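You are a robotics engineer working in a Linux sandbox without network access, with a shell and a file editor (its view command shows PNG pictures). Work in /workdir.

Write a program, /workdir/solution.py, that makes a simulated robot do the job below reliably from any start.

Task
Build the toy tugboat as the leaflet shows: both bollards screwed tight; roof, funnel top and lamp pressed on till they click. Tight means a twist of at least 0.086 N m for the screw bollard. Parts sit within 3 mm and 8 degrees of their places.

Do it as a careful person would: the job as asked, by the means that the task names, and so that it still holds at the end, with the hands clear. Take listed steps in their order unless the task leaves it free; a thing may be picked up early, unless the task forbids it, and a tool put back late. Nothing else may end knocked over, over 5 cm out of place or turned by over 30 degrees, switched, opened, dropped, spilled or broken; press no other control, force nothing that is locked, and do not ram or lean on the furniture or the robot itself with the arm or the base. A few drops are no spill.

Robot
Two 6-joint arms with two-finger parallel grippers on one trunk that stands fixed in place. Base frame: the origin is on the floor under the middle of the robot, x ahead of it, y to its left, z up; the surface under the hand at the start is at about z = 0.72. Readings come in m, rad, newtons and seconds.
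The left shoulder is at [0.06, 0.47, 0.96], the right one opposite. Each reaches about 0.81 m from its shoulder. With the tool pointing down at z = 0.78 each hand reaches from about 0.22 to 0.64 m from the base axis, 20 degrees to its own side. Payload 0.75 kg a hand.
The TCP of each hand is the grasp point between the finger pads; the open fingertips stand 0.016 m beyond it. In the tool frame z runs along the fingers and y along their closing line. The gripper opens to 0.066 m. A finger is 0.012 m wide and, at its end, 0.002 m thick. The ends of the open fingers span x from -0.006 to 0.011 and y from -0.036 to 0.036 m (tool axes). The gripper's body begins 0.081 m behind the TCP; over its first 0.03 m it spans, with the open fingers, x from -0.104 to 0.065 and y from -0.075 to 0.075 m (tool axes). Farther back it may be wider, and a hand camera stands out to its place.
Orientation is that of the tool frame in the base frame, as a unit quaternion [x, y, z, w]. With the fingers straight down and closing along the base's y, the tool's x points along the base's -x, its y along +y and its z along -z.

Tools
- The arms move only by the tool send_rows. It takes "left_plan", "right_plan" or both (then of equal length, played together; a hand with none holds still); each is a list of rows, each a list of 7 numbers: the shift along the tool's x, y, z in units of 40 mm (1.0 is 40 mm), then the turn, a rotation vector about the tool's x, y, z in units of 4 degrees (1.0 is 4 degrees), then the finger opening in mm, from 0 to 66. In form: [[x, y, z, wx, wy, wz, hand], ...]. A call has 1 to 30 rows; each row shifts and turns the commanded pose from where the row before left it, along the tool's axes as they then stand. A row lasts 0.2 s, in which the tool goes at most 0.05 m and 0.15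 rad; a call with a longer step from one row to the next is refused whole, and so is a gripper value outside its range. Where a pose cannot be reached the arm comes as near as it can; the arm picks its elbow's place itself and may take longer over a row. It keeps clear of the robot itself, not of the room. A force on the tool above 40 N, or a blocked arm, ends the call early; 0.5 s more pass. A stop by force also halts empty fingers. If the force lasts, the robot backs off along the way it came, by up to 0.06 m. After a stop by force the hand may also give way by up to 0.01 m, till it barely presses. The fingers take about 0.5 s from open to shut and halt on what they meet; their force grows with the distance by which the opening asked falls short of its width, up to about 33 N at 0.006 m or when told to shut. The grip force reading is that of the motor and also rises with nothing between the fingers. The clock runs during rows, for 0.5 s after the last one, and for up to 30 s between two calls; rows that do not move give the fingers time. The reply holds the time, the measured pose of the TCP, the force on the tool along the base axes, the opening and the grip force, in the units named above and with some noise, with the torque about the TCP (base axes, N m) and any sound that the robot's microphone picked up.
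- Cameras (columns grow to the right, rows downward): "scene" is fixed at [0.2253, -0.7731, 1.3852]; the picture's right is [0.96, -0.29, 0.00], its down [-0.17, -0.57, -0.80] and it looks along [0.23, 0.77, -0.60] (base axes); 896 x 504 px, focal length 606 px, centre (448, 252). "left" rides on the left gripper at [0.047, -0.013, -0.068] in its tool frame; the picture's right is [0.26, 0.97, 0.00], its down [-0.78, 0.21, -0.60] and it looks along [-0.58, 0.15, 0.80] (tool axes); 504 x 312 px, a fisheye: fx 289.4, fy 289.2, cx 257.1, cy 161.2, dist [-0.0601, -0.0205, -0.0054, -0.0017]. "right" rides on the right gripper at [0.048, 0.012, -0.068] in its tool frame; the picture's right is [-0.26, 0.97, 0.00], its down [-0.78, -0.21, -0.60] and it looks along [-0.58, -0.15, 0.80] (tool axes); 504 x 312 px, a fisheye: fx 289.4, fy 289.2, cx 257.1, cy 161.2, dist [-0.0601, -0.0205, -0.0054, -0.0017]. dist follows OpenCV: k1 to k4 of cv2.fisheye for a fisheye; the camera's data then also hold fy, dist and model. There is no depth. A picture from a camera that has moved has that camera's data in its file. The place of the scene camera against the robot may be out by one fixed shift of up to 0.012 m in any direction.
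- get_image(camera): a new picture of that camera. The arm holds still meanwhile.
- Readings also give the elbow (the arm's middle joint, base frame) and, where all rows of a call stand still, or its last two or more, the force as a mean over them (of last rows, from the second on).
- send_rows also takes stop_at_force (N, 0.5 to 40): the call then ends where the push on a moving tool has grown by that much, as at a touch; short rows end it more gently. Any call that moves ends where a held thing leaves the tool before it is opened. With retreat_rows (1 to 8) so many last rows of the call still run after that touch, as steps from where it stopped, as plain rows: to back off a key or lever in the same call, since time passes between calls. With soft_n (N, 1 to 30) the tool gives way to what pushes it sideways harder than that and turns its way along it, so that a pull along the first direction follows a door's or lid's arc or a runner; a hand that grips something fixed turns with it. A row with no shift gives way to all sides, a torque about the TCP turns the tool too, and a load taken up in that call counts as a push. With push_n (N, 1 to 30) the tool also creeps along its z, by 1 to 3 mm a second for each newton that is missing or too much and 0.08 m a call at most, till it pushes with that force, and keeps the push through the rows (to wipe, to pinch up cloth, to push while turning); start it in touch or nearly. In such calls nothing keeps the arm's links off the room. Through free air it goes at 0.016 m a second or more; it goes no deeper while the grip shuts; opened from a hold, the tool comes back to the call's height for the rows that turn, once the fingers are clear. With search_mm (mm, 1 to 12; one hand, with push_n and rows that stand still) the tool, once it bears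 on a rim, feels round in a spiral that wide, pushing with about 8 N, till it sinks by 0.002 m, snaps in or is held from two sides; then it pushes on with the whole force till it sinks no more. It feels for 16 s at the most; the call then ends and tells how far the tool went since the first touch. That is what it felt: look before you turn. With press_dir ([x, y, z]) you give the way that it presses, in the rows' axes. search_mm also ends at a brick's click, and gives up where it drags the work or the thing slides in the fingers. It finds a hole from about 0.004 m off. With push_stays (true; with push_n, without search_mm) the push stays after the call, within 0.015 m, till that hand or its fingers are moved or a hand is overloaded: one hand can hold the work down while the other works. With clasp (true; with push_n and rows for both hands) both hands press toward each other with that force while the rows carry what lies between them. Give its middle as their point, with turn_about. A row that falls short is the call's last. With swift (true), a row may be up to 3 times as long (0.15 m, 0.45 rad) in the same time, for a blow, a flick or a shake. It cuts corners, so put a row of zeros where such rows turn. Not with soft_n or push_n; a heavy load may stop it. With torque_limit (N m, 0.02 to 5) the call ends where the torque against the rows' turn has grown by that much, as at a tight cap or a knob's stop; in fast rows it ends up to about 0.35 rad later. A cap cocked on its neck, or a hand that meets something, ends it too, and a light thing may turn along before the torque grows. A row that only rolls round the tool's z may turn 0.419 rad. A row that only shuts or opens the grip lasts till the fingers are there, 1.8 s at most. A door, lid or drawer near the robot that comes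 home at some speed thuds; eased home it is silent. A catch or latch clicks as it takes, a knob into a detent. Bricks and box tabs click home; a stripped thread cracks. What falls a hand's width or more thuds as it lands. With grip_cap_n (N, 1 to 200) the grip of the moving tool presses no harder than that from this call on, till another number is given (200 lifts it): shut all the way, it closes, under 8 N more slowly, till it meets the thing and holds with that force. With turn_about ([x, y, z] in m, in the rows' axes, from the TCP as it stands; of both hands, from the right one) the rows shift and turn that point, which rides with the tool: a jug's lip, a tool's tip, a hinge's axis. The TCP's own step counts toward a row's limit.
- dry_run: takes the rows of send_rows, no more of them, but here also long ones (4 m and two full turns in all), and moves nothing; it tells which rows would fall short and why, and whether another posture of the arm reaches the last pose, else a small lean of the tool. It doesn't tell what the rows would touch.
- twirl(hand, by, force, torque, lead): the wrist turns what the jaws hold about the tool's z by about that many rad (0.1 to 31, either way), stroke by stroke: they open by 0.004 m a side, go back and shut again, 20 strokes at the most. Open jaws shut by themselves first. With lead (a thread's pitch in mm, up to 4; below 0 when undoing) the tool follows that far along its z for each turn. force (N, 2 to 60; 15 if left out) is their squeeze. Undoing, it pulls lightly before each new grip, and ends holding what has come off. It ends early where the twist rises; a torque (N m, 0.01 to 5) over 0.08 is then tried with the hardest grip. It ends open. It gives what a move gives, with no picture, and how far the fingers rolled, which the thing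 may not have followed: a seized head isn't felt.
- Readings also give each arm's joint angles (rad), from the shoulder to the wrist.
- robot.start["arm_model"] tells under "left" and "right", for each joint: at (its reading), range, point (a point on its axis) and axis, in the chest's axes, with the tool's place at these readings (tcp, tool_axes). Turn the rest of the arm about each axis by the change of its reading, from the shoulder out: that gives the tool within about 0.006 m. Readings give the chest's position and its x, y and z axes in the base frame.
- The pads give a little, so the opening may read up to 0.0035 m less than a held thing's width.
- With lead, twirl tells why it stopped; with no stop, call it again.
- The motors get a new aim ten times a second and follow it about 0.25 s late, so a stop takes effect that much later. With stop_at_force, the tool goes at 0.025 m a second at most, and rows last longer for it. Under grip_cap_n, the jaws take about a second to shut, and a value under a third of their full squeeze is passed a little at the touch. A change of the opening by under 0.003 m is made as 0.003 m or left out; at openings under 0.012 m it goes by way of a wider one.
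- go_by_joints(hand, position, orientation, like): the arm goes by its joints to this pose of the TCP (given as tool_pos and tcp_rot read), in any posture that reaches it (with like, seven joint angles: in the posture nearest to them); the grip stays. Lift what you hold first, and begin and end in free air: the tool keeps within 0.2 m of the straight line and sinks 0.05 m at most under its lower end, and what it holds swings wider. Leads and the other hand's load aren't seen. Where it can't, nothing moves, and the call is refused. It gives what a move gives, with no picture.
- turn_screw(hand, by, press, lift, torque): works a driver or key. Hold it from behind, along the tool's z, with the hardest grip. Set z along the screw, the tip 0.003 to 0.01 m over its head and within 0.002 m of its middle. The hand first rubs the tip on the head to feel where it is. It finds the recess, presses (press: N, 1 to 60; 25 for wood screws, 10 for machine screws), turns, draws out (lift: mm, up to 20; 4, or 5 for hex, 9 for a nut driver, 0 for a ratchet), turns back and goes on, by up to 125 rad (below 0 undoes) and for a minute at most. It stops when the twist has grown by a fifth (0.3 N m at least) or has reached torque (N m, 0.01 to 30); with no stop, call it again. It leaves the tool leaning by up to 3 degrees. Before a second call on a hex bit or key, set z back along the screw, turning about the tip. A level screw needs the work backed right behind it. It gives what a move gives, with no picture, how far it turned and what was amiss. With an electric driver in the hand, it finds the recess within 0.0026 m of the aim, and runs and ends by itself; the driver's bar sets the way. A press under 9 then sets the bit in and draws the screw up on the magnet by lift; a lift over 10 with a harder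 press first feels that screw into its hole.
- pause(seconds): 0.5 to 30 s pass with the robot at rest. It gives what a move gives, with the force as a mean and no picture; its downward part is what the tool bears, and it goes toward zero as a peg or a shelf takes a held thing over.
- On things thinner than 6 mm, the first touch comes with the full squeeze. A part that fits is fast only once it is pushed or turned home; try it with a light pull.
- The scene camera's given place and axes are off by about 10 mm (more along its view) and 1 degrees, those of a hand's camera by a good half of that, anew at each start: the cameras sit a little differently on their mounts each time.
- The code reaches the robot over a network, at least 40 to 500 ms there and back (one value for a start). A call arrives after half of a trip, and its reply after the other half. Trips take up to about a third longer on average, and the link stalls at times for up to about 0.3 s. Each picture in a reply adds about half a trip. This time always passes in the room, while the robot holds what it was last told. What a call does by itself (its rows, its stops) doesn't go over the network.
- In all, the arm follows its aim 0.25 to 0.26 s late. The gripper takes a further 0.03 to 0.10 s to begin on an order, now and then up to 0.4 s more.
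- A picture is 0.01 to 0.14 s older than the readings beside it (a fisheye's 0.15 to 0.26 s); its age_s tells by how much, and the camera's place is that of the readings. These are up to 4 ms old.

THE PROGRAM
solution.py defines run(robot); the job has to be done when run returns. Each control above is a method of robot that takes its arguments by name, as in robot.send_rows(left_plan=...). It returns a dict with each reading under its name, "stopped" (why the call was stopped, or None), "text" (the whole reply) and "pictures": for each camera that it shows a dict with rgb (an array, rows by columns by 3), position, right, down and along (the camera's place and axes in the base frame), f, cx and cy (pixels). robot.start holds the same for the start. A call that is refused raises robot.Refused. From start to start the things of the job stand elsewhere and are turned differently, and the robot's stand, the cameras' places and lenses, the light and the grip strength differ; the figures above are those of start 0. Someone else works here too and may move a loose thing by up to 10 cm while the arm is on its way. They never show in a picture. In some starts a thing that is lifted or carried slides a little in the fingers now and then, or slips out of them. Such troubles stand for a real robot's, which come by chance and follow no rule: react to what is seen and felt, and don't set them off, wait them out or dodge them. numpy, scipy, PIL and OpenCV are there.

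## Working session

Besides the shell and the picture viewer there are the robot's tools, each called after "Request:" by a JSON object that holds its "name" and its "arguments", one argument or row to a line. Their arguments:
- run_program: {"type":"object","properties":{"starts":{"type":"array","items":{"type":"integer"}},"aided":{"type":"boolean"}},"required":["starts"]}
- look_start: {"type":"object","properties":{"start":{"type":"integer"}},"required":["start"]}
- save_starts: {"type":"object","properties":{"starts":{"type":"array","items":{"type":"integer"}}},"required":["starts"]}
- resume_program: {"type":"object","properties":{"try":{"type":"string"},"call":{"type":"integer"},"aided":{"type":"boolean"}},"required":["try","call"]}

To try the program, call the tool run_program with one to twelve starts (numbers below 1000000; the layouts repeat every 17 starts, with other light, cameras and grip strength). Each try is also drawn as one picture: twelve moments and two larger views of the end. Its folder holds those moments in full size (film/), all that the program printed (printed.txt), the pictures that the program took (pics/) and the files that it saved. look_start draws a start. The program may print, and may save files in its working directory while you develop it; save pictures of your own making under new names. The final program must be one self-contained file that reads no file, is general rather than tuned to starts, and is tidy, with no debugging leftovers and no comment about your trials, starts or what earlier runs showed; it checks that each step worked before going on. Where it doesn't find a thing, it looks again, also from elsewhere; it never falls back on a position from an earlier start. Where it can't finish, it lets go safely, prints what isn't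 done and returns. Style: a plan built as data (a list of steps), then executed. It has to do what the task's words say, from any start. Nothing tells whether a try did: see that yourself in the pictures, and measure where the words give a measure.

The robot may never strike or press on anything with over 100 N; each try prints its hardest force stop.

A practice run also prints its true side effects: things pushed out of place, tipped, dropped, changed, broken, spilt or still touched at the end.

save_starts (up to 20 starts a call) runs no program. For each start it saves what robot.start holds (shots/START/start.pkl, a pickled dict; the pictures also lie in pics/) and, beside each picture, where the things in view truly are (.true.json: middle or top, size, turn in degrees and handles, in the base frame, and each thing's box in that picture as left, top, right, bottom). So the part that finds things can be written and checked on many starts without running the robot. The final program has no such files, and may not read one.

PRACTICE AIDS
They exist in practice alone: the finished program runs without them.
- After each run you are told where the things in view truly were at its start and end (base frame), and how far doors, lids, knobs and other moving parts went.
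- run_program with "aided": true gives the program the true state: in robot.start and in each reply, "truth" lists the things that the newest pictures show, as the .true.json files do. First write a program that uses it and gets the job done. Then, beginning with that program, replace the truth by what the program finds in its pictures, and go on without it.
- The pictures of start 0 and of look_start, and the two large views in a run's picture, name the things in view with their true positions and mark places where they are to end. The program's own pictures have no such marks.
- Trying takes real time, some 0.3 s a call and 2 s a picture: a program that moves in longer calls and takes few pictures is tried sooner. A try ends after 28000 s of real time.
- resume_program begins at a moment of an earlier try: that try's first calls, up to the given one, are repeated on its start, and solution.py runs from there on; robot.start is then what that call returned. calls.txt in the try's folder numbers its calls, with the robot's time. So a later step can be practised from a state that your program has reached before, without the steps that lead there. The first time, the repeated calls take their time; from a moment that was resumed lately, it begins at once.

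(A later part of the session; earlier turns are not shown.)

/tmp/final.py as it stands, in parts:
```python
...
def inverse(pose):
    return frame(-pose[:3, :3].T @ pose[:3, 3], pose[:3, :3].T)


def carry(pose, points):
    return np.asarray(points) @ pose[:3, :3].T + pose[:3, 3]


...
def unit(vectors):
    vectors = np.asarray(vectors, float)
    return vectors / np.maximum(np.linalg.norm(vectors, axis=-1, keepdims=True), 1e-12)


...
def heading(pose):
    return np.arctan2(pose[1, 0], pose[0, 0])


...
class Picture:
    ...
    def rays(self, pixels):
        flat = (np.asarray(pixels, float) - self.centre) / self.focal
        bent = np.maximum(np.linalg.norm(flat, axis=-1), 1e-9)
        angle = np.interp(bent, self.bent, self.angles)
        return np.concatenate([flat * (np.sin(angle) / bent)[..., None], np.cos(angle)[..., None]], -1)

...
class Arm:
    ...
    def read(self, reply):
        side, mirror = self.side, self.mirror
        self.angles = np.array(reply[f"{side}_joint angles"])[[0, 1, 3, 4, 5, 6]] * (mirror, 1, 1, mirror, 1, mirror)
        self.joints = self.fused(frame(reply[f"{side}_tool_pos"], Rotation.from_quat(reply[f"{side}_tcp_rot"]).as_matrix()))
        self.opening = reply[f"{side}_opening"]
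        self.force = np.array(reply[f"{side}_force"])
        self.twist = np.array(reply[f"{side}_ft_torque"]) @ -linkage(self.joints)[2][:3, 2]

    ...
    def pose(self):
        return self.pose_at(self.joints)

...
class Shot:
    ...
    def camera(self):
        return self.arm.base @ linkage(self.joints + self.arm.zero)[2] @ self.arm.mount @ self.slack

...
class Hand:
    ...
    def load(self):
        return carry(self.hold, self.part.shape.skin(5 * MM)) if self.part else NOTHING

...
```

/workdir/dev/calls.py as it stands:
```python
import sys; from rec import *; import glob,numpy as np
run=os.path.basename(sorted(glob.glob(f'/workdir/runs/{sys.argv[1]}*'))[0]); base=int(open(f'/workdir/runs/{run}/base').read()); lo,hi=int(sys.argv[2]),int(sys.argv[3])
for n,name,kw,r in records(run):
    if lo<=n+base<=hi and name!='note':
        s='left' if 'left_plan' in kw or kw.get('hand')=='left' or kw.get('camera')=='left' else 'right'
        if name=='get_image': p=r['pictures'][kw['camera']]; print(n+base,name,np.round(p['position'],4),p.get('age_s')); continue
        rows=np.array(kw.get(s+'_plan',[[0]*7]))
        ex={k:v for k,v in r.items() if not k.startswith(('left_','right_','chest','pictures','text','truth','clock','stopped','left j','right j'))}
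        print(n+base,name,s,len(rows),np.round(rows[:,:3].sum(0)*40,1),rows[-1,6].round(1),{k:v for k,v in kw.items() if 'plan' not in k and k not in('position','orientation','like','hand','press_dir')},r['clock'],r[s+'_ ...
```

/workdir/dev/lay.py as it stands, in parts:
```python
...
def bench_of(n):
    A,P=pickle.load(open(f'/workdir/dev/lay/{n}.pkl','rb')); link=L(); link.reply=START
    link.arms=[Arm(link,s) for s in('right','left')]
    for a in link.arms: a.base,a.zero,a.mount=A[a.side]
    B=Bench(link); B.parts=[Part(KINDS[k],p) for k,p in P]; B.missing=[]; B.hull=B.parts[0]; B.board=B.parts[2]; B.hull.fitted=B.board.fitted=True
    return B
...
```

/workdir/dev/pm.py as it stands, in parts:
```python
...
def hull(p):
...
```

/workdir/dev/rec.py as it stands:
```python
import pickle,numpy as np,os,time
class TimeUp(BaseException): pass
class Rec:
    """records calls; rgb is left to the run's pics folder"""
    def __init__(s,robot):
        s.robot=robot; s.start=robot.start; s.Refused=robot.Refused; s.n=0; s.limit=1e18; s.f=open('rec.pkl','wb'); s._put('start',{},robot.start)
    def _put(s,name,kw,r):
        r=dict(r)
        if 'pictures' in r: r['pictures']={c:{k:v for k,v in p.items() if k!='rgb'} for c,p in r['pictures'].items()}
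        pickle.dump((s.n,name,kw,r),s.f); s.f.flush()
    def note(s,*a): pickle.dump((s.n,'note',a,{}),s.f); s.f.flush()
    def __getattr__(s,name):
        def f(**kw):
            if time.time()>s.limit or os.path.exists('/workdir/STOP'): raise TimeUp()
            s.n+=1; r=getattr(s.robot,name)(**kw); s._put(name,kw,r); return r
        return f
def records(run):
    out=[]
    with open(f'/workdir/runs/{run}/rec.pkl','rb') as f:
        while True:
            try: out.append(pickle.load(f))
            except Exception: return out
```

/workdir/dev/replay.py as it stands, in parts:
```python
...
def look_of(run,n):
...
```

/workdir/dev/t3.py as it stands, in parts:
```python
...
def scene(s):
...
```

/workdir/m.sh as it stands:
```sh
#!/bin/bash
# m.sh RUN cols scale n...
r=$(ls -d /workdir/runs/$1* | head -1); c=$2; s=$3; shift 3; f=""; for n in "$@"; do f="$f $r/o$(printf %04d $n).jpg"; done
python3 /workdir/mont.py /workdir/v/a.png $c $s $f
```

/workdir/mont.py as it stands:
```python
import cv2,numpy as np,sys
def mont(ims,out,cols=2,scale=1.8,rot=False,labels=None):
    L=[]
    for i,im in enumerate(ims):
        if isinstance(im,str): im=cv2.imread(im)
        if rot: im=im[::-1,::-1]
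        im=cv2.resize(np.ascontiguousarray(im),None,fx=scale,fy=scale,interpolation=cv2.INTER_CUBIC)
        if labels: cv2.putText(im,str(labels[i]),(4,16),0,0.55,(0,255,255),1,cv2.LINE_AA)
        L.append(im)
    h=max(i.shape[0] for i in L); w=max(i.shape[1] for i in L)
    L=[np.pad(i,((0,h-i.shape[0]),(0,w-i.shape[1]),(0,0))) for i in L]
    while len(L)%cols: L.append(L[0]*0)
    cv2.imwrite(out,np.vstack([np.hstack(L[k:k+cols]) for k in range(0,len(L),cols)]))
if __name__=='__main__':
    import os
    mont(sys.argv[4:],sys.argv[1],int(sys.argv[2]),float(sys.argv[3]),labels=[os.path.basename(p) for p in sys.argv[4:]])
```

```bash
cd /workdir; python3 - <<'E'
import json,glob,numpy as np
for n in range(17):
    f=glob.glob(f'shots/{n}/pics/*scene.true.json')
    if not f: print(n,'none'); continue
    t=json.load(open(f[0])); t=t if isinstance(t,list) else t.get('things',t)
    if n==0: print([x['name'] for x in t]); print([x for x in t if 'leaf' in x['name']])
    h=[x for x in t if 'hull' in x['name']]; l=[x for x in t if 'leaf' in x['name']]
    print(n,[ {k:v for k,v in x.items() if k!='box'} for x in h+l])
E
```

```text
['ballast weight', 'ballast weight', 'toy tug deck', 'toy tug cabin', 'wheelhouse', 'red funnel ring', 'white funnel ring', 'red funnel ring', 'toy mast', 'pennant', 'life ring', 'toy barrel', 'life ring', 'toy barrel', 'paddle wheel', 'screw bollard']
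[]
0 []
1 []
2 []
3 []
4 []
5 []
6 []
7 []
8 []
9 []
10 []
11 []
12 []
13 []
14 []
15 []
16 []
```

```bash
cd /workdir; grep -h "push\|funnel top" runs/029_start12/log.txt | grep -v "seek" | cut -c1-160 | head -40; for s in 13 15 16; do echo $s; grep -h "push\|found red" runs/029_start$s/log.txt | cut -c1-160 | head -24; done
```

```text
  79   found funnel top 1.13 [660.3 -69.0 736.3] 0.00
  79 funnel top push right 40.00 [-0.7 34.4 14.2] [-3.8 -21.7 0.0] toll 21.20 at [-1.0 -5.7 6.5]
  89   pushed 4.74 [-0.8 -0.1 3.4] [5.1 3.7 -2.1]
 101   found funnel top 1.13 [659.9 -69.0 736.3] 0.00
 101 funnel top push right 40.00 [-0.7 34.4 14.2] [-3.8 -21.7 0.0] toll 21.50 at [-1.0 -5.7 6.5]
 111   pushed 8.06 [-0.3 1.7 6.4] [4.7 2.9 -0.9]
 123   found funnel top 1.16 [659.9 -69.0 736.3] 180.00
13
  78   found red funnel ring 1.40 [562.7 6.6 734.8] 0.00
  78   found red funnel ring 1.20 [231.8 -222.1 734.8] 0.00
  78 red funnel ring push left 35.00 [-0.8 -1.8 15.9] [-0.0 -40.0 0.0] toll 2.63 at [0.0 17.3 6.7]
  87   pushed 0.00 [5.6 4.6 3.8] [-3.9 4.3 4.8]
 101   found red funnel ring 1.26 [569.7 -20.8 734.8] 0.00
 101 red funnel ring push right 35.00 [8.8 -5.6 7.2] [-13.7 -37.6 0.0] toll 2.27 at [5.9 16.3 6.7]
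 110   pushed 9.28 [-1.2 -0.5 6.7] [4.5 5.2 -2.2]
 122   found red funnel ring 1.28 [569.6 -20.8 734.8] 0.00
 122 red funnel ring push right 35.00 [1.7 -4.8 8.9] [-6.9 -39.4 0.0] toll 2.51 at [3.0 17.0 6.7]
 131   pushed 0.00 [-0.8 3.9 4.0] [4.8 3.3 -0.9]
 143   found red funnel ring 1.25 [563.2 -48.1 734.8] 0.00
15
  78   found red funnel ring 1.41 [251.5 -320.1 734.8] 0.00
  78   found red funnel ring 1.35 [544.0 3.3 734.8] 0.00
  78 red funnel ring push right 40.00 [-0.8 -34.8 15.9] [6.9 39.4 0.0] toll 2.13 at [-3.0 -17.1 6.7]
  97   found red funnel ring 1.36 [537.4 64.8 734.8] 0.00
  97 red funnel ring push left 20.00 [9.6 4.1 10.7] [0.0 40.0 0.0] toll 1.39 at [0.0 -17.4 5.7]
 107   pushed 0.00 [-0.1 -3.6 3.4] [4.5 -3.5 -0.4]
 119   found red funnel ring 1.34 [537.7 95.7 734.8] 0.00
16
  78   found red funnel ring 1.36 [407.3 -216.3 734.8] 0.00
  78   found red funnel ring 1.36 [611.2 -24.6 734.8] 0.00
  78 red funnel ring push right 45.00 [10.0 -37.9 8.7] [-0.0 -22.0 0.0] toll 13.18 at [0.0 17.4 6.3]
  89   pushed 3.49 [-3.1 2.9 4.2] [4.9 4.8 -1.7]
 101   found red funnel ring 1.34 [610.0 -37.0 734.8] 0.00
 101 red funnel ring push right 45.00 [10.0 -37.9 8.7] [-0.0 -22.0 0.0] toll 6.32 at [0.0 17.4 6.3]
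 108   pushed 9.44 [-1.4 0.1 7.2] [4.7 4.0 -2.9]
 120   found red funnel ring 1.31 [610.0 -37.0 734.8] 0.00
 120 red funnel ring push right 45.00 [10.0 -37.9 8.7] [-0.0 -22.0 0.0] toll 6.35 at [0.0 17.3 6.3]
 130   pushed 0.00 [-1.6 4.3 4.2] [5.0 4.0 -1.4]
 142   found red funnel ring 1.33 [609.6 -46.5 734.8] 0.00
 142 red funnel ring push right 45.00 [8.5 -40.2 3.7] [6.9 -39.4 0.0] toll 7.03 at [-3.0 17.1 6.8]
 150   pushed 6.50 [-0.0 1.1 6.7] [4.9 3.3 -2.4]
 162   found red funnel ring 1.37 [609.9 -46.4 734.8] 0.00
 162 red funnel ring push right 45.00 [8.5 -40.2 3.7] [6.9 -39.4 0.0] toll 7.20 at [-3.0 17.1 6.8]
 172   pushed 0.00 [-1.9 5.0 5.2] [4.8 4.5 -0.9]
 184   found red funnel ring 1.35 [614.0 -68.7 734.8] 0.00
1389 pennant push right 40.00 [-3.8 37.8 8.9] [30.6 -25.7 0.0] toll 2.48 at [-9.9 8.3 8.4]
```

```bash
cd /workdir/dev; cat replay.py | head -40; cat draw.py; python3 ../mont.py ../v/a.png 3 0.75 ../shots/{0,3,5,6,12,15}/pics/*scene.png
```

```text
"""rebuild a logged look offline"""
from harness import *
from rec import records
import glob,json
from mont import mont
class L: pass
if os.path.exists('/workdir/v/a.png'): os.remove('/workdir/v/a.png')
def run_of(r): return os.path.basename(sorted(glob.glob(f'/workdir/runs/{r}*'))[0])
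_c={}
def look_of(run,n):
    run=run_of(run)
    if run not in _c:
        R=records(run); base=int(open(f'/workdir/runs/{run}/log.txt').readline().split()[0]) if not os.path.exists(f'/workdir/runs/{run}/base') else int(open(f'/workdir/runs/{run}/base').read())
        fs=sorted(f for f in glob.glob(f'/workdir/runs/{run}/pics/*.png') if not os.path.basename(f).startswith('000'))
        G=[(k+base,kw,r) for k,name,kw,r in R if name=='get_image']
        fs=fs[len(fs)-len(G):]
        _c[run]=R,{k:(f,kw,r) for (k,kw,r),f in zip(G,fs)}
    R,G=_c[run]; f,kw,r=G[n]; st=pickle.load(open(f'/workdir/runs/{run}/o{n:04d}.pkl','rb'))
    d=dict(r['pictures'][kw['camera']]); d['rgb']=cv2.imread(f)[...,::-1]
    link=L(); link.reply=R[0][3]; a=Arm(link,st['side']); a.mount=st['mount']; a.opening=st['opening']
    shot=Shot(a,Picture(d)); shot.slack=shot.slack@inverse(shot.camera)@st['camera']
    shot.extra=st
    return shot,[Part(KINDS[k],p) for k,p in st['parts']]
def show(shot,parts,reach=2): return overlay(shot.picture,shot.camera,[(p.shape,p.pose) for p in parts]+shot.hand(),reach=reach,spacing=3.0)
def held_of(shot,parts):
    T=shot.camera@inverse(shot.arm.mount); return T,min(parts,key=lambda p:np.linalg.norm(p.middle-carry(T,PAD)))
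from vis import *
def overlay(pic,camera,bodies,wanted=None,scale=2,reach=None,spacing=2.0,guard=None):
    im=cv2.resize(np.ascontiguousarray(np.clip(pic.soft,0,255).astype(np.uint8)[:,:,::-1]),None,fx=scale,fy=scale,interpolation=cv2.INTER_CUBIC)
    if wanted is None: wanted=range(len(bodies))
    for e in expected_edges(pic,camera,bodies,wanted,spacing,guard):
        if reach: match_edges(pic,e,reach)
        for i,p in enumerate(e.pixels):
            q=((p+0.5)*scale-0.5)
            col=(0,255,0)
            if reach: col=(0,0,255) if e.weight[i]==0 else (0,255,0) if abs(e.offset[i])<0.7 else (255,0,255)
            x,y=int(round(q[0])),int(round(q[1]))
            im[y,x]=col
            if scale>=3: im[y:y+2,x:x+2]=col
    return im
def synth(pic,camera,bodies):
    u,v=np.meshgrid(np.arange(pic.size[0]),np.arange(pic.size[1]))
    d,o,c,_=render(camera,bodies,pic.rays(np.c_[u.ravel(),v.ravel()]))
    return np.clip(c,0,255).reshape(pic.size[1],pic.size[0],3).astype(np.uint8)[:,:,::-1]
def ortho(pic,camera,T,xr,yr,res):
    """view of plane z=0 of frame T; image right = +x, up = +y"""
    xs=np.arange(xr[0],xr[1],res); ys=np.arange(yr[1],yr[0],-res)
    X,Y=np.meshgrid(xs,ys); P=np.stack([X,Y,0*X],-1)
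    px=pic.project(carry(inverse(camera)@T,P)).astype(np.float32)
    return cv2.remap(np.clip(pic.soft,0,255).astype(np.uint8)[:,:,::-1].copy(),px,None,cv2.INTER_CUBIC)
def grid(im,xr,yr,res,step=0.01):
    im=im.copy()
    for x in np.arange(np.ceil(xr[0]/step)*step,xr[1],step):
        u=int(round((x-xr[0])/res)); cv2.putText(im,str(int(round(x*1000))),(u-10,12),0,0.35,(0,255,255),1)
        for y in np.arange(np.ceil(yr[0]/step)*step,yr[1],step):
            v=int(round((yr[1]-y)/res)); cv2.drawMarker(im,(u,v),(255,255,0),cv2.MARKER_CROSS,3)
    for y in np.arange(np.ceil(yr[0]/step)*step,yr[1],step):
        cv2.putText(im,str(int(round(y*1000))),(0,int(round((yr[1]-y)/res))+4),0,0.35,(0,255,255),1)
    return im
```

View /workdir/v/a.png

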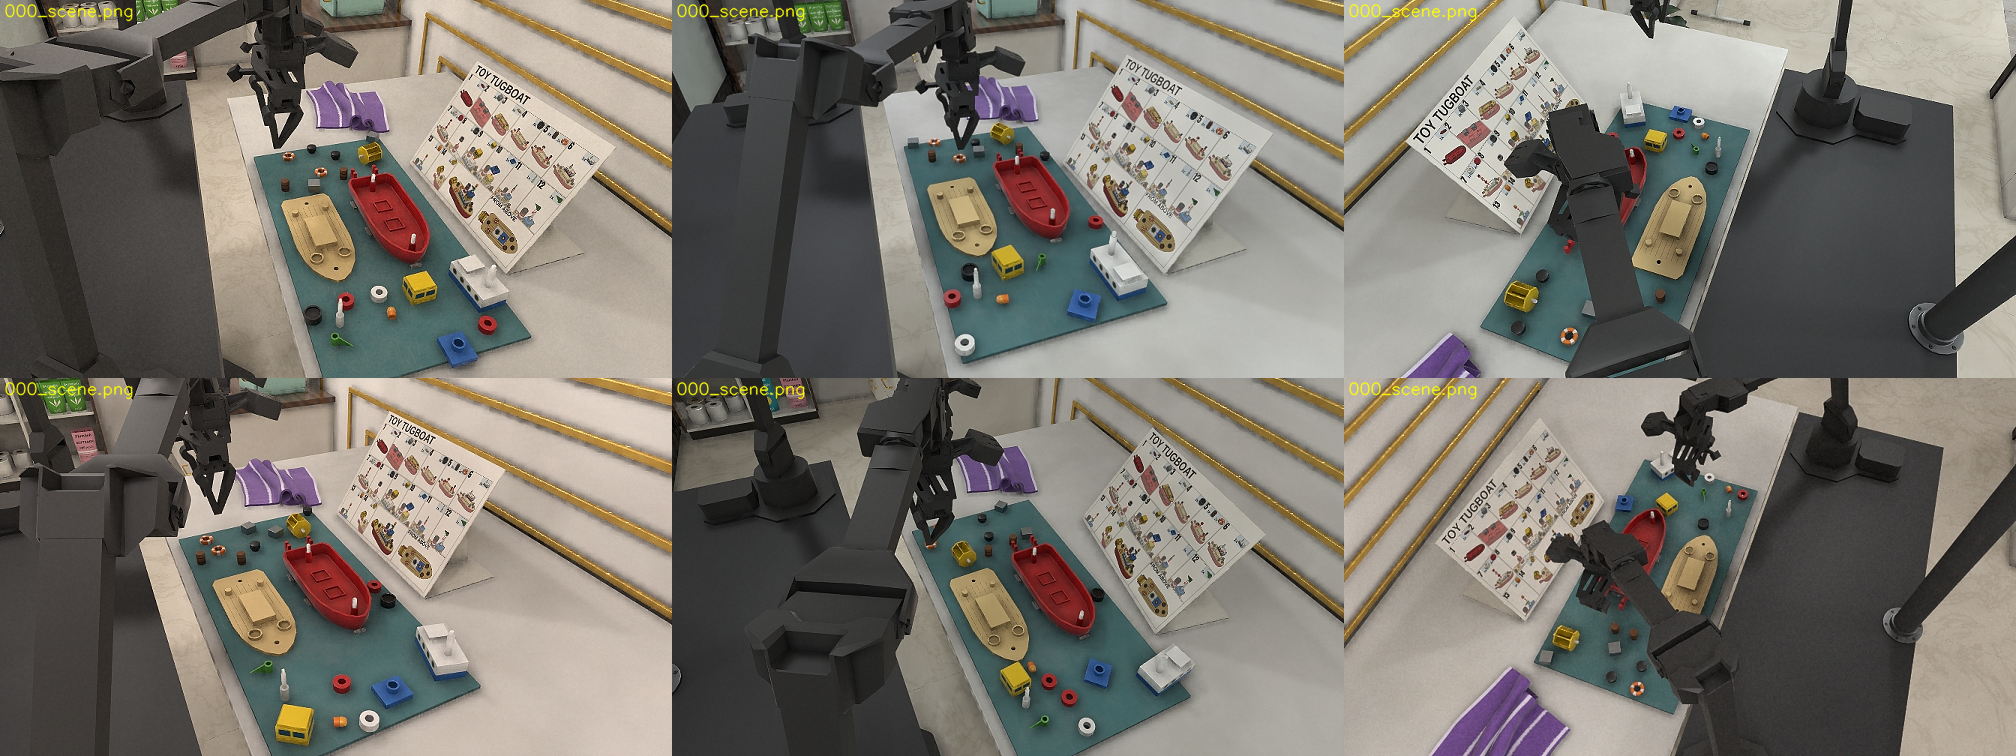

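```bash
cd /workdir/dev; cat > t36.py <<'E'
from replay import *
from lay import bench_of
# triangulate the near lower corner
obs=[(146,(543,290)),(171,(250,208)),(214,(277,202)),(327,(710,133)),(1247,(237,193)),(1350,(262,240))]
A=np.zeros((3,3)); b=np.zeros(3)
for n,px in obs:
    sh,P=look_of('029_start6',n); d=sh.camera[:3,:3]@sh.picture.rays((np.array(px)+0.5)/2-0.5); M=np.eye(3)-np.outer(d,d); A+=M; b+=M@sh.camera[:3,3]
c=np.linalg.solve(A,b); print(c*1000, carry(inverse(P[0].pose),c)*1000, P[0].pose[:3,3]*1000,np.degrees(heading(P[0].pose)))
pts={0:[(473,61),(613,152),(505,271),(413,171)],3:[(1127-672,56),(1275-672,134),(1167-672,275),(1068-672,176)],6:[(388,411-378),(505,467-378),(422,596-378),(338,524-378)],12:[(1148-672,428-378),(1264-672,541-378),(1158-672,633-378),(1079-672,519-378)]}
for n,q in pts.items():
    j=json.load(open(f'/workdir/shots/{n}/pics/000_scene.json')); R=np.column_stack([j['right'],j['down'],j['along']]); o=np.array(j['position'])
    d=[R@np.array([(u/0.75-j['cx'])/j['f'],(v/0.75-j['cy'])/j['f'],1]) for u,v in q]
    lo=[o+x*(0.724-o[2])/x[2] for x in d[2:]]; e=unit(lo[1]-lo[0])
    hi=[o+x*((l-o)@e)/(x@e) for x,l in zip(d[:2],lo[::-1])]
    H=bench_of(n).hull.pose
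    print(n,'hull',H[:2,3].round(3),round(np.degrees(heading(H)),1),[(carry(inverse(H),p)*1000).round() for p in hi+lo])
E
python3 t36.py
```

```text
[690.04 -14.43 719.48] [ 81.63 182.62  -8.67] [508.81  70.26 728.06] -90.95912335080529
0 hull [ 0.56 -0.07] -89.8 [array([-177.,  255.,  270.]), array([191., 322., 233.]), array([202., 157.,  -4.]), array([-168.,  131.,   -4.])]
3 hull [0.51 0.02] -89.8 [array([-94., 227., 273.]), array([259., 295., 253.]), array([275., 144.,  -4.]), array([-81., 107.,  -4.])]
6 hull [0.51 0.07] -89.9 [array([-252.,  290.,  268.]), array([ 99., 335., 244.]), array([106., 167.,  -4.]), array([-246.,  153.,   -4.])]
12 hull [ 0.57 -0.03] -89.9 [array([-196.,  347.,  250.]), array([218., 301., 223.]), array([196., 136.,  -4.]), array([-217.,  191.,   -4.])]
```

```bash
cd /workdir/dev; cat t33.py; for r in 027 028 029; do python3 t33.py $r 2>&1 | cut -c1-250; done
```

```text
"""drops"""
import sys; from rec import *; import glob
for d in sorted(glob.glob(f'/workdir/runs/{sys.argv[1]}*')):
    run=os.path.basename(d)
    if not os.path.exists(d+'/rec.pkl'): continue
    R=[x for x in records(run) if x[1]!='note']
    for i,(n,name,kw,r) in enumerate(R):
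        if r.get('stopped') and 'held thing' in r['stopped']:
            s='left' if 'left_plan' in kw or kw.get('hand')=='left' else 'right'
            prev=[x for x in R[:i] if s+'_tool_pos' in x[3] and x[1]!='get_image'][-1]
            g=[x for x in R[:i] if 'grip_cap_n' in x[2]][-1]
            rows=np.array(kw.get(s+'_plan',[[0]*7]))
            print(run,n,'t',r['clock'],r['stopped'][11:18],'of',len(rows),'gripped',g[0],'t',g[3]['clock'],g[3][s+'_tool_pos'],g[3][s+'_opening'],'grip',g[3][s+'_grip_force'],'before',prev[3][s+'_opening'],'now',r[s+'_tool_pos'],r.get('heard'),'maxstep',np.linalg.norm(rows[:,:3],axis=1).max().round(2))
027_start12 66 t 119.3 row 9 ( of 20 gripped 63 t 114.0 [0.5816, 0.324, 0.7564] 0.0273 grip 26.9 before 0.0273 now [0.5766, 0.1703, 0.8559] thud maxstep 1.01
027_start12 717 t 1270.3 row 9 ( of 23 gripped 714 t 1265.5 [0.3958, 0.3163, 0.751] 0.0304 grip 27.3 before 0.0308 now [0.4746, 0.2008, 0.8588] thud maxstep 0.94
027_start13 93 t 181.7 row 4 ( of 30 gripped 90 t 178.0 [0.489, 0.3762, 0.7552] 0.0272 grip 25.0 before 0.0272 now [0.4927, 0.3692, 0.8281] None maxstep 0.51
027_start15 393 t 901.9 row 1 ( of 1 gripped 385 t 890.8 [0.4553, -0.123, 0.8087] 0.0244 grip 16.8 before 0.0351 now [0.4542, -0.1235, 0.8155] None maxstep 0.0
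027_start6 328 t 608.5 row 2 ( of 2 gripped 327 t 606.9 [0.5085, 0.1718, 0.81] 0.0205 grip 19.3 before 0.0205 now [0.5186, 0.1648, 0.8142] None maxstep 0.6
028_start13 369 t 768.1 row 2 ( of 3 gripped 363 t 759.6 [0.4534, -0.0785, 0.8074] 0.0246 grip 24.8 before 0.0176 now [0.4646, -0.078, 0.8119] None maxstep 0.04
028_start15 227 t 483.2 row 1 ( of 3 gripped 222 t 475.7 [0.4623, 0.0837, 0.8055] 0.0244 grip 17.9 before 0.0125 now [0.4663, 0.0702, 0.8118] None maxstep 0.14
028_start15 304 t 618.2 row 11  of 24 gripped 303 t 615.1 [0.4573, 0.0817, 0.8099] 0.0249 grip 18.4 before 0.0249 now [0.4573, 0.073, 0.8122] None maxstep 0.39
028_start15 493 t 1061.9 row 4 ( of 4 gripped 488 t 1051.8 [0.468, -0.1143, 0.8026] 0.0244 grip 17.2 before 0.0142 now [0.473, -0.1179, 0.8014] None maxstep 0.24
028_start15 571 t 1209.7 row 16  of 24 gripped 570 t 1204.8 [0.473, -0.1157, 0.806] 0.0249 grip 18.7 before 0.0249 now [0.4835, -0.1207, 0.8031] None maxstep 0.46
028_start16 221 t 490.9 row 3 ( of 3 gripped 217 t 482.4 [0.5111, 0.1311, 0.803] 0.0248 grip 16.2 before 0.0143 now [0.5114, 0.1435, 0.8104] None maxstep 0.19
028_start16 222 t 491.8 row 1 ( of 2 gripped 217 t 482.4 [0.5111, 0.1311, 0.803] 0.0248 grip 16.2 before 0.0 now [0.5113, 0.1434, 0.8103] None maxstep 0.43
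028_start6 233 t 438.3 row 2 ( of 2 gripped 224 t 425.6 [0.5129, 0.1825, 0.8028] 0.0246 grip 19.5 before 0.0155 now [0.5184, 0.19, 0.8048] None maxstep 0.4
028_start6 262 t 483.3 row 3 ( of 3 gripped 254 t 470.9 [0.5105, 0.181, 0.8023] 0.0244 grip 18.9 before 0.0183 now [0.5171, 0.1906, 0.8062] None maxstep 0.05
028_start6 294 t 535.5 row 3 ( of 3 gripped 286 t 522.5 [0.5101, 0.1801, 0.8024] 0.0246 grip 17.2 before 0.0185 now [0.5169, 0.1899, 0.8066] None maxstep 0.1
028_start6 306 t 554.4 row 6 ( of 6 gripped 304 t 551.2 [0.5045, 0.1809, 0.8011] 0.0241 grip 32.7 before 0.0241 now [0.5025, 0.1855, 0.8318] None maxstep 0.56
029_start12 137 t 282.3 row 9 ( of 20 gripped 133 t 276.2 [0.5824, 0.323, 0.7563] 0.0273 grip 27.1 before 0.0273 now [0.5774, 0.1688, 0.852] thud maxstep 1.01
029_start12 282 t 522.3 row 4 ( of 14 gripped 278 t 518.3 [0.4992, 0.2237, 0.755] 0.0245 grip 26.8 before 0.0245 now [0.4957, 0.2228, 0.8365] None maxstep 0.79
029_start12 780 t 1407.6 row 5 ( of 30 gripped 776 t 1401.6 [0.6579, -0.2927, 0.7661] 0.0549 grip 27.3 before 0.0549 now [0.6476, -0.2904, 0.884] thud maxstep 0.89
029_start14 153 t 265.3 row 6 ( of 7 gripped 151 t 262.0 [0.4116, 0.1396, 0.7495] 0.0273 grip 27.1 before 0.0273 now [0.4047, 0.128, 0.7771] None maxstep 0.51
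029_start15 130 t 282.9 row 10  of 20 gripped 126 t 276.2 [0.5515, 0.3237, 0.7573] 0.0273 grip 33.5 before 0.0273 now [0.5308, 0.1605, 0.8341] None maxstep 0.99
029_start7 112 t 214.2 row 4 ( of 4 gripped 110 t 211.6 [0.4328, 0.1154, 0.7537] 0.0272 grip 26.9 before 0.0272 now [0.4327, 0.1161, 0.7835] None maxstep 0.43
```

```bash
cd /workdir; for s in 0 7 13 14 15 16; do echo "=== $s"; awk '/STEP lamp/{f=1} /STEP paddle/{f=0} f' runs/029_start$s/log.txt | grep -v saved | cut -c1-170 | awk '/lamp.*tilt/{buf=""} {buf=buf"\n"$0} /  put/{print buf; exit}' | grep -v "part 1\|gripped" | tail -n 26 | head -n 18; done
```

```text
=== 0

 984 lamp right tilt 20.00 toll 4.11 
 989     steer 10.00 0.00 [-0.6 -0.6 3.9] 0.93 owed 0.00 F [1.0 1.0 1.6]
 990     steer 2.94 0.00 [0.2 -0.6 1.2] 0.65 owed 0.25 F [0.3 -0.1 0.7]
 992     in hand 3 0.65 [-1.2 -0.3 -0.1 0.0 0.0 -0.1]
 992   look 1.00 trim [-1.0 -0.1 -1.0 -0.0 -0.1 0.0] host None/boat/[-0.4 -0.2 0.1] o0992
 996     in hand 1 0.52 [0.1 -0.1 -0.4 -0.1 -0.1 0.0]
 996     in hand 7 0.64 [-1.8 0.3 -2.5 -0.1 2.6 -0.1]
 996   look 0.70 trim [-0.3 -0.3 0.2 -0.1 0.1 0.1] host [-0.1 0.3 0.0 -0.4 -0.2 -0.0]/boat/[-0.6 -0.6 0.6] o0996
 998     in hand 1 0.72 [0.0 0.1 0.3 -0.1 0.2 -0.0]
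 998   look 0.63 trim [-0.1 -0.4 0.2 -0.1 0.1 0.1] host [0.1 0.1 -0.0 -0.2 0.0 -0.0]/boat/[-0.8 -0.6 0.6] o0998
 999     steer 4.42 0.00 [-1.5 -0.1 11.9] 1.48 owed 0.00 F [-3.2 -1.6 2.2]
1000     steer 0.00 0.00 [-0.4 0.2 11.5] 0.42 owed 0.00 F [-0.9 -1.3 1.8]
1001     steer 5.00 0.00 [1.3 0.8 11.7] 1.54 owed 5.00 F [-1.9 -0.9 3.8]
1002     steer 1.00 3.00 [0.7 0.9 11.7] 1.15 owed 6.00 F [0.2 -1.0 5.0]
1003     steer 1.00 4.00 [-0.5 0.9 11.7] 0.97 owed 7.00 F [-1.1 -0.1 4.1]
1004     in hand 1 0.69 [0.1 0.0 0.0 -0.0 0.1 -0.0]
1004   look 0.68 trim [-0.3 -0.6 0.2 -0.1 0.1 0.1] host [-0.2 -0.0 0.0 -0.2 -0.1 0.0]/boat/[-0.9 -0.5 0.5] o1004
=== 7

 895 lamp right tilt -35.00 toll 2.89 
 900     steer 10.00 0.00 [2.2 1.5 4.8] 2.64 owed 0.00 F [-0.2 -1.1 0.3]
 901     steer 3.83 0.00 [-0.5 0.4 1.4] 0.71 owed 0.43 F [-1.8 -0.1 1.1]
 903     in hand 3 0.64 [0.6 -0.2 -0.1 0.0 -0.1 -0.2]
 903   look 1.00 trim [1.0 -0.6 -0.1 0.0 0.1 0.1] host None/boat/[-1.1 1.9 -0.3] o0903
 907     in hand 1 0.56 [-0.1 0.1 0.0 0.1 -0.1 -0.0]
 907   look 0.60 trim [0.7 -0.0 -0.0 0.1 -0.3 -0.1] host [0.0 0.1 0.0 -0.0 -0.0 0.0]/boat/[-1.6 2.1 -0.2] o0907
 909     in hand 1 0.58 [-0.1 0.0 -0.0 0.0 -0.1 -0.0]
 909   look 0.59 trim [1.2 0.1 0.2 0.0 -0.3 -0.1] host [-0.0 -0.0 0.1 -0.0 -0.1 -0.0]/boat/[-2.3 2.5 0.0] o0909
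 910     steer 0.00 0.00 [-2.2 -0.5 12.3] 2.22 owed 0.00 F [0.0 -1.4 0.7]
 911     steer 0.00 0.00 [-1.5 0.5 13.0] 1.61 owed 0.00 F [-1.2 -1.3 -0.7]
 912     steer 0.00 0.00 [0.6 0.4 13.4] 0.75 owed 0.00 F [0.2 0.2 1.1]
 913     steer 1.50 0.00 [-0.7 0.4 12.2] 0.76 owed 0.28 F [-0.1 -0.1 1.4]
 914     steer 4.72 0.00 [0.3 -0.2 8.0] 0.38 owed 0.50 F [-0.3 -0.1 0.8]
 915     steer 4.50 0.00 [-1.0 0.1 3.8] 1.00 owed 0.32 F [-1.0 0.6 -0.1]
 916     steer 2.48 0.00 [0.3 0.7 3.7] 0.76 owed 2.71 F [0.3 -1.3 3.3]
 917     steer 1.50 0.00 [0.3 0.5 3.4] 0.62 owed 3.91 F [-1.0 -2.1 6.0]
=== 13

 929 lamp right tilt -35.00 toll 2.39 
 934     steer 10.00 0.00 [-1.1 0.1 4.5] 1.07 owed 0.00 F [-1.4 -1.5 0.8]
 935     steer 3.46 0.00 [0.3 0.8 1.1] 0.91 owed 0.05 F [-1.4 -1.6 0.9]
 937     in hand 3 0.65 [0.5 -0.1 -0.1 0.0 -0.1 0.2]
 937   look 0.00 trim [0.2 -0.1 -0.1 0.0 0.0 0.0] host None/boat/[0.7 1.7 -1.4] o0937
 941     in hand 1 0.60 [-0.0 0.1 0.0 -0.3 -0.1 -0.0]
 941   look 0.66 trim [0.7 -0.5 0.5 0.2 -0.3 -0.0] host [0.0 0.1 0.0 -0.1 -0.0 0.0]/boat/[0.4 1.3 -0.9] o0941
 943     in hand 1 0.61 [-0.0 0.1 0.0 -0.2 -0.0 -0.0]
 943   look 0.67 trim [0.5 -0.7 0.4 0.2 -0.4 0.0] host [-0.1 -0.1 0.2 -0.1 -0.1 -0.0]/boat/[0.5 1.4 -0.8] o0943
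 944     steer 5.94 0.00 [-1.1 0.0 10.2] 1.07 owed 0.00 F [-1.0 -0.8 0.4]
 945     steer 0.00 0.00 [-1.0 -0.6 8.6] 1.16 owed 0.00 F [-0.7 0.1 1.0]
 946     steer 5.00 0.00 [-0.8 0.0 3.4] 0.81 owed 0.00 F [-1.8 -1.3 1.5]
 947     steer 2.45 0.00 [0.8 0.9 3.5] 1.19 owed 2.45 F [0.5 0.2 0.7]
 948     steer 1.50 0.00 [-1.1 0.4 3.3] 1.17 owed 3.79 F [-1.1 -0.9 2.6]
 949   press 8 1.54 1.56 [1.2 0.2 8.3] {'heard': 'snap'}
 949   put True 1.54 1.56
=== 14

1113 lamp right tilt 30.00 toll 5.05 
1118     steer 10.00 0.00 [0.5 1.6 6.1] 1.69 owed 0.00 F [-1.4 -0.4 0.4]
1119     steer 5.11 0.00 [0.2 -0.9 1.4] 0.94 owed 0.38 F [-0.9 0.1 -0.9]
1121     in hand 3 0.45 [-3.3 0.0 0.0 0.0 0.1 -0.1]
1121   look 0.69 trim [0.1 -1.7 -0.6 0.2 -0.0 0.0] host None/boat/[-2.0 1.2 1.1] o1121
1125     in hand 1 0.49 [0.1 -0.1 -0.2 0.0 0.0 -0.0]
1125   look 0.68 trim [-0.6 0.3 -0.2 -0.0 0.2 0.0] host [-0.1 0.1 0.0 0.1 0.1 0.0]/boat/[-2.2 1.1 1.4] o1125
1127     in hand 1 0.43 [0.0 -0.0 -0.0 -0.0 0.0 -0.0]
1127   look 0.55 trim [-0.8 0.3 -0.4 -0.0 0.2 0.0] host [-0.0 0.0 -0.0 0.1 0.1 0.0]/boat/[-2.3 1.3 1.4] o1127
1128     steer 0.00 0.00 [-0.1 -1.4 15.4] 1.42 owed 0.00 F [0.3 0.3 1.0]
1129     steer 0.00 0.00 [-0.2 0.1 17.1] 0.22 owed 0.00 F [-0.6 -0.5 0.9]
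1130     steer 5.09 0.00 [-0.3 -0.9 10.0] 0.94 owed 0.00 F [-1.3 -0.1 0.8]
1131     steer 5.00 0.00 [0.1 0.1 6.0] 0.16 owed 0.96 F [-1.0 -0.7 0.6]
1132     steer 4.04 0.00 [0.4 -0.1 3.0] 0.37 owed 1.07 F [-0.7 -0.1 2.6]
1133     steer 1.50 0.00 [-0.2 0.2 3.0] 0.27 owed 2.56 F [-1.1 0.1 2.6]
1134     steer 1.50 0.00 [0.8 -0.1 3.1] 0.83 owed 4.06 F [-0.7 0.8 1.8]
1135   press 8 2.19 0.54 [0.7 0.6 10.0] {}
=== 15
 857     steer 5.00 0.00 [-1.2 1.4 10.3] 1.82 owed 4.62 F [-2.1 -1.5 5.8]
 858     steer 1.00 3.00 [0.5 1.4 10.4] 1.44 owed 5.62 F [0.5 -0.1 5.9]
 859     steer 1.00 4.00 [-0.8 1.4 10.1] 1.67 owed 6.31 F [-1.1 -1.6 7.1]
 860     in hand 1 0.56 [0.0 0.0 0.0 -0.0 0.0 -0.0]
 860     in hand 7 0.57 [0.2 0.0 0.0 -0.1 0.6 -0.0]
 860   look 0.74 trim [1.0 0.2 -0.1 -0.0 -0.3 -0.2] host [0.0 0.0 0.0 -0.1 0.0 0.0]/boat/[-1.6 0.2 -0.5] o0860
 861     steer 1.00 5.00 [0.0 1.8 10.0] 1.78 owed 7.31 F [-1.2 -2.0 7.5]
 862     steer 0.00 6.00 [0.0 0.9 10.0] 0.87 owed 7.24 F [0.4 0.2 9.2]
 863     steer 0.00 7.00 [-0.2 0.4 9.9] 0.42 owed 7.20 F [0.2 -0.3 7.5]
 864     in hand 1 0.65 [0.0 -0.0 -0.0 -0.1 0.0 0.0]
 864   look 0.81 trim [1.1 0.3 -0.3 -0.1 -0.4 -0.2] host [0.0 0.0 -0.0 -0.1 0.0 0.0]/boat/[-1.8 0.5 -0.3] o0864
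 865     steer 0.00 7.00 [-0.4 -0.1 10.2] 0.37 owed 7.20 F [-0.7 0.5 4.2]
 866     steer 0.00 7.00 [-0.6 -0.6 10.2] 0.84 owed 7.20 F [-0.6 -0.8 6.4]
 867     steer 0.00 7.00 [-0.2 0.2 10.1] 0.28 owed 7.13 F [-1.9 -1.7 6.8]
 868     in hand 1 0.58 [0.0 -0.0 -0.0 -0.0 0.0 0.0]
 868   look 0.80 trim [1.3 0.3 -0.4 -0.1 -0.4 -0.2] host [0.0 -0.2 0.0 0.0 0.0 -0.0]/boat/[-1.8 0.4 -0.4] o0868
 869     steer 0.00 7.00 [1.0 0.9 10.0] 1.32 owed 7.13 F [-0.1 -0.6 9.8]
 870     steer 0.00 7.00 [2.2 -0.7 9.9] 2.32 owed 7.05 F [-0.5 -0.4 8.7]
=== 16
 934   look 0.82 trim [1.4 0.0 0.5 0.0 -0.4 -0.1] host [-0.1 -0.0 0.1 -0.0 -0.1 -0.0]/boat/[-1.8 2.2 0.9] o0934
 935     steer 5.76 0.00 [-0.8 -0.0 10.6] 0.78 owed 0.00 F [0.8 0.1 0.2]
 936     steer 5.00 0.00 [-1.3 1.1 9.6] 1.73 owed 3.98 F [-1.3 -0.4 4.6]
 937     steer 1.00 3.00 [-0.0 1.5 9.6] 1.51 owed 4.98 F [1.3 1.4 5.8]
 938     steer 1.00 4.00 [-1.8 1.4 9.5] 2.31 owed 5.90 F [-1.4 -1.4 4.9]
 939     in hand 1 0.62 [0.0 -0.0 -0.1 -0.0 -0.0 0.0]
 939   look 0.85 trim [1.6 -0.0 0.6 0.1 -0.4 -0.2] host [-0.1 0.1 0.2 -0.0 -0.1 0.0]/boat/[-1.5 2.5 1.2] o0939
 940     steer 1.00 5.00 [-0.5 1.2 9.1] 1.29 owed 6.90 F [-1.6 -0.7 5.3]
 941     steer 1.00 6.00 [1.3 1.1 9.2] 1.71 owed 7.90 F [1.2 0.6 6.6]
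 942     steer 0.00 7.00 [0.4 2.5 9.3] 2.54 owed 7.90 F [1.5 1.0 7.3]
 943     in hand 1 0.64 [0.0 -0.0 -0.1 -0.0 -0.0 0.0]
 943   look 0.88 trim [1.6 0.3 0.6 0.0 -0.5 -0.2] host [0.0 0.3 -0.0 -0.1 0.0 0.0]/boat/[-1.1 3.3 1.8] o0943
 944     steer 0.00 7.00 [-1.6 1.0 9.2] 1.87 owed 7.90 F [2.1 1.4 8.2]
 945     steer 0.00 7.00 [-1.1 -1.2 9.2] 1.61 owed 7.90 F [1.0 0.0 7.8]
 946     steer 0.00 7.00 [0.4 -0.3 9.3] 0.50 owed 7.90 F [-1.0 -0.2 6.0]
 947     in hand 1 0.64 [0.0 0.0 -0.1 0.0 0.0 0.0]
 947   look 0.84 trim [1.8 0.3 0.6 0.0 -0.4 -0.1] host [-0.0 0.2 0.1 -0.0 -0.0 0.0]/boat/[-0.8 3.5 1.9] o0947
 948     steer 0.00 7.00 [-1.9 1.5 8.8] 2.40 owed 7.80 F [0.6 0.5 7.1]
```

```bash
cd /workdir/dev; cat > t37.py <<'E'
from harness import *
from rec import records
import glob,re
for d in sorted(glob.glob('/workdir/runs/02[5-9]_*')):
    if not os.path.exists(d+'/log.txt') : continue
    L=open(d+'/log.txt').read().split('\n'); run=os.path.basename(d); R=None
    for i,l in enumerate(L):
        if re.match(r'\s*\d+ pennant (left|right) tilt',l):
            side=l.split()[2]; g=[x for x in L[i:i+30] if 'gripped' in x]
            if not g: continue
            n=int(g[0].split()[0]); e=[x for x in L[i:i+150] if 'opened' in x]; m=int(e[0].split()[0]) if e else n+20
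            R=R or records(run); base=int(open(d+'/base').read())
            ops=[round(r[side+'_opening']*1000,1) for k,name,kw,r in R if n<=k+base<m and side+'_opening' in r]
            k0=[x for x in L[i:i+30] if 'part ' in x][0].split()[-1]
            st=pickle.load(open(f'{d}/{k0}.pkl','rb')); P=[p for k,p in st['parts'] if k=='pennant'][0]; T=st['camera']@inverse(st['mount'])
            y=(inverse(P)@T)[:3,1]
            tr=[(k+base,t['yaw'],t['tilt']) for k,name,kw,r in R if m<=k+base<m+6 and 'truth' in r for t in r['truth'] if t['name']=='pennant']
            print(run,l.strip(),'heading %.0f'%np.degrees(np.arctan2(-y[0],y[1])),ops[:3],ops[-1],tr[:1],[x.strip()[:70] for x in L[i:i+160] if 'sits?' in x][:1])
E
python3 t37.py
```

```text
029_start0 940 pennant right tilt -30.00 toll 2.07 heading 180 [13.2, 13.2, 13.2] 13.2 [(979, -90.0, 0)] ['981   sits? [104.6 105.1 108.5] 1.30 3.05 1.66 None/boat/[-1.0 -1.0 0.']
029_start13 845 pennant right tilt -25.00 toll 9.50 relay heading -0 [13.4, 13.4, 13.4] 13.4 [(866, -90.0, 0)] ['906   sits? [108.5 86.2 107.9] 0.29 0.56 0.66 None/boat/[0.3 1.3 -1.5]']
029_start13 868 pennant left tilt 25.00 toll 1.53 heading 180 [13.4, 13.4, 13.4] 13.2 [(904, -92.0, 0)] ['906   sits? [108.5 86.2 107.9] 0.29 0.56 0.66 None/boat/[0.3 1.3 -1.5]']
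029_start14 1031 pennant right tilt -35.00 toll 2.27 heading -180 [13.5, 13.5, 13.5] 13.0 [(1063, -79.0, 0)] ['1065   sits? [105.9 109.3 58.6] 0.87 4.53 9.17 None/boat/[-2.4 0.9 1.4']
029_start14 1075 pennant right tilt -39.69 toll 3.35 heading 179 [13.5, 13.5, 13.5] 13.3 [(1108, -88.0, 0)] ['1110   sits? [101.3 101.2 105.0] 0.45 2.46 1.06 None/boat/[-3.0 0.6 1.']
029_start15 801 pennant right tilt 10.00 toll 1.46 heading 0 [13.3, 13.3, 13.3] 13.3 [(838, -90.0, 0)] ['840   sits? [121.5 120.0 121.1] 0.33 1.54 0.66 None/boat/[-1.7 0.3 -0.']
029_start16 872 pennant right tilt -35.00 toll 2.42 heading -180 [13.2, 13.2, 13.2] 13.2 [(915, -90.0, 0)] ['917   sits? [111.3 112.7 100.7] 1.15 4.66 1.61 None/boat/[-1.4 1.6 0.8']
029_start6 1454 pennant left tilt 25.00 toll 1.81 heading -180 [13.2, 13.2, 13.2] 13.2 [(1489, -92.0, 0)] ['1491   sits? [107.5 110.5 111.2] 1.14 1.23 1.21 None/boat/[1.8 0.6 -1.']
029_start7 853 pennant right tilt -35.00 toll 3.12 heading 180 [13.2, 13.2, 13.2] 12.6 [(883, -110.0, 0)] ['885   sits? [54.5 62.0 57.6] 1.18 5.10 1.90 None/boat/[-2.2 0.9 0.4] o']
```

```bash
cd /workdir/dev; awk '$1>=853 && $1<=892' ../runs/029_start7/log.txt | cut -c1-150; python3 calls.py 029_start7 858 885 | awk '{print $1,$2,$(NF-9),$(NF-8),$(NF-7),$(NF-6)}' | tr '\n' ';'; ls ../runs/029_start7/o08[5-9]*.jpg
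```

```text
 853   sits? [97.0 96.5 98.3] 0.38 2.21 0.23 None/boat/[-1.9 1.3 0.6] o0853
 853 time mast 1751 real 2623 cpu 98
 853 == saved mast
 853 STEP pennant
 853 pennant right tilt -35.00 toll 3.12 
 856   look 0.67 trim [1.0 0.2 -0.4 -0.0 0.1 0.1] part 1.19/211 [0.3 0.4 -0.0 -0.0 -0.0 -0.0] None/boat/[-1.9 1.3 0.6] o0856
 858     steer 10.00 0.00 [1.1 0.8 5.8] 1.42 owed 0.00 F [-1.7 -0.6 1.0]
 859     steer 4.75 0.00 [1.6 0.8 0.7] 1.85 owed 0.00 F [0.1 0.1 0.6]
 860     steer 0.00 0.00 [-0.4 -0.1 1.2] 0.41 owed 0.00 F [-1.6 0.1 0.5]
 861   gripped 13.20 14.00 0.19 1.01
 862     in hand 3 0.66 [0.1 -0.3 -0.0 -0.3 0.0 0.2]
 862   look 0.71 trim [1.5 0.0 -0.4 0.0 0.1 0.1] host None/boat/[-1.9 1.3 0.6] o0862
 867     in hand 1 0.42 [0.1 -0.0 0.2 0.3 -0.4 0.1]
 867     in hand 7 0.44 [0.1 0.1 -0.6 0.5 -1.5 -0.4]
 867   look 0.63 trim [-0.3 0.0 0.2 0.1 0.1 -0.0] host [-0.0 0.0 -0.0 0.0 0.0 0.0]/boat/[-2.0 0.9 0.4] o0867
 869     in hand 1 0.34 [0.0 -0.0 0.1 0.1 -0.2 -0.1]
 869     in hand 7 0.38 [-0.0 0.1 -0.5 0.3 -0.8 -0.8]
 869   look 0.70 trim [-0.2 0.0 0.2 0.1 0.1 -0.0] host [-0.2 0.2 -0.0 -0.1 -0.1 -0.0]/boat/[-2.1 0.9 0.4] o0869
 870     steer 4.75 0.00 [-1.2 -0.7 41.7] 1.34 owed 0.00 F [0.3 -0.5 0.9]
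 871     steer 0.00 0.00 [-1.6 0.7 42.1] 1.74 owed 0.00 F [-0.6 0.2 1.7]
 872     steer 5.00 0.00 [0.4 -0.4 37.3] 0.63 owed 0.15 F [0.3 0.3 -0.2]
 873     steer 4.85 0.00 [0.1 0.4 32.9] 0.36 owed 0.52 F [0.5 0.3 1.5]
 874     steer 4.48 0.00 [-0.4 0.2 28.2] 0.47 owed 0.00 F [1.4 0.1 1.1]
 875     steer 5.00 0.00 [-1.0 -0.0 22.9] 1.05 owed 0.00 F [-0.1 -0.6 -0.7]
 876     steer 5.00 0.00 [0.4 -0.3 17.2] 0.48 owed 0.00 F [0.8 0.2 0.2]
 877     steer 5.00 0.00 [-0.2 -0.2 12.2] 0.29 owed 0.00 F [-0.2 -1.0 0.7]
 878     steer 5.00 0.00 [1.2 0.2 7.5] 1.19 owed 0.25 F [1.3 0.8 1.3]
 879     steer 4.75 0.00 [-1.7 -0.2 2.6] 1.71 owed 0.00 F [-0.3 0.2 0.4]
 880     steer 5.00 0.00 [2.4 2.2 1.5] 3.26 owed 3.92 F [0.2 0.2 7.2]
 881     steer 1.00 3.00 [0.5 1.4 1.6] 1.45 owed 4.92 F [0.2 0.0 6.2]
 881   put True 1.56 1.45
 883   opened 30.60 30.20 [-0.0 -0.2 -0.1]
 885   sits? [54.5 62.0 57.6] 1.18 5.10 1.90 None/boat/[-2.2 0.9 0.4] o0885
 888   sits? [61.3 62.5 64.1] 1.48 4.24 2.36 None/boat/[-1.4 1.5 0.1] o0888
 888 !! setback pennant the pennant does not sit in its place
 889 STEP pennant
 892   sits? [76.4 71.5 76.5] 1.61 1.41 1.30 None/boat/[-1.3 1.6 0.1] o0892
858 send_rows -0.3678, 0.7545] 0.0296 [-1.7,;859 send_rows -0.3678, 0.7494] 0.0296 [0.1,;860 send_rows -0.3687, 0.7499] 0.0296 [-1.6,;861 send_rows -0.3686, 0.7497] 0.0132 [0.6,;../runs/029_start7/o0850.jpg
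../runs/029_start7/o0853.jpg
../runs/029_start7/o0856.jpg
../runs/029_start7/o0862.jpg
../runs/029_start7/o0867.jpg
../runs/029_start7/o0869.jpg
../runs/029_start7/o0885.jpg
../runs/029_start7/o0888.jpg
../runs/029_start7/o0892.jpg
../runs/029_start7/o0895.jpg
../runs/029_start7/o0898.jpgawk: cmd. line:1: (FILENAME=- FNR=5) fatal: attempt to access field -2
```

```bash
cd /workdir; ./m.sh 029_start7 2 1.0 862 869 885 892; cd dev; python3 - <<'E'
from rec import records
for n,name,kw,r in records('029_start7'):
    if 860<=n<=884 and 'right_opening' in r: print(n,r['right_opening'],end='; ')
    if 860<=n<=893 and 'truth' in r: print([(t['yaw'],t['tilt'],t['centre']) for t in r['truth'] if t['name']=='pennant'])
E
```

```text
860 0.0296; [(65.0, 0, [0.239, -0.386, 0.737])]
861 0.0132; [(65.0, 0, [0.24, -0.386, 0.737])]
[(65.0, 0, [0.24, -0.386, 0.737])]
863 0.0132; [(65.0, 1, [0.242, -0.386, 0.771])]
864 0.0132; [(65.0, 1, [0.242, -0.386, 0.772])]
865 0.0126; [(-108.0, 1, [0.462, -0.142, 0.952])]
866 0.0126; [(-109.0, 1, [0.465, -0.142, 0.952])]
[(-109.0, 1, [0.465, -0.141, 0.952])]
868 0.0126; [(-109.0, 0, [0.465, -0.141, 0.939])]
[(-109.0, 0, [0.465, -0.141, 0.939])]
870 0.0126; [(-109.0, 1, [0.464, -0.141, 0.932])]
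871 0.0126; [(-109.0, 1, [0.464, -0.14, 0.933])]
872 0.0126; [(-109.0, 1, [0.466, -0.141, 0.928])]
873 0.0126; [(-110.0, 0, [0.466, -0.14, 0.923])]
874 0.0126; [(-109.0, 0, [0.465, -0.14, 0.919])]
875 0.0126; [(-109.0, 1, [0.465, -0.14, 0.913])]
876 0.0126; [(-110.0, 0, [0.466, -0.141, 0.908])]
877 0.0126; [(-109.0, 1, [0.465, -0.141, 0.903])]
878 0.0126; [(-110.0, 1, [0.467, -0.14, 0.898])]
879 0.0126; [(-109.0, 1, [0.464, -0.14, 0.893])]
880 0.0126; [(-110.0, 0, [0.468, -0.139, 0.892])]
881 0.0126; [(-110.0, 0, [0.467, -0.139, 0.892])]
882 0.0126; [(-110.0, 0, [0.467, -0.139, 0.892])]
883 0.0306; [(-110.0, 0, [0.467, -0.139, 0.892])]
884 0.0306; [(-110.0, 0, [0.467, -0.139, 0.892])]
[(-110.0, 0, [0.467, -0.139, 0.892])]
[(-110.0, 0, [0.467, -0.139, 0.892])]
[(-110.0, 0, [0.467, -0.139, 0.892])]
[(-110.0, 0, [0.467, -0.139, 0.892])]
[(-110.0, 0, [0.467, -0.139, 0.892])]
[(-110.0, 0, [0.467, -0.139, 0.892])]
[(-110.0, 0, [0.467, -0.139, 0.892])]
[(-110.0, 0, [0.467, -0.139, 0.892])]
[(-110.0, 0, [0.467, -0.139, 0.892])]
```

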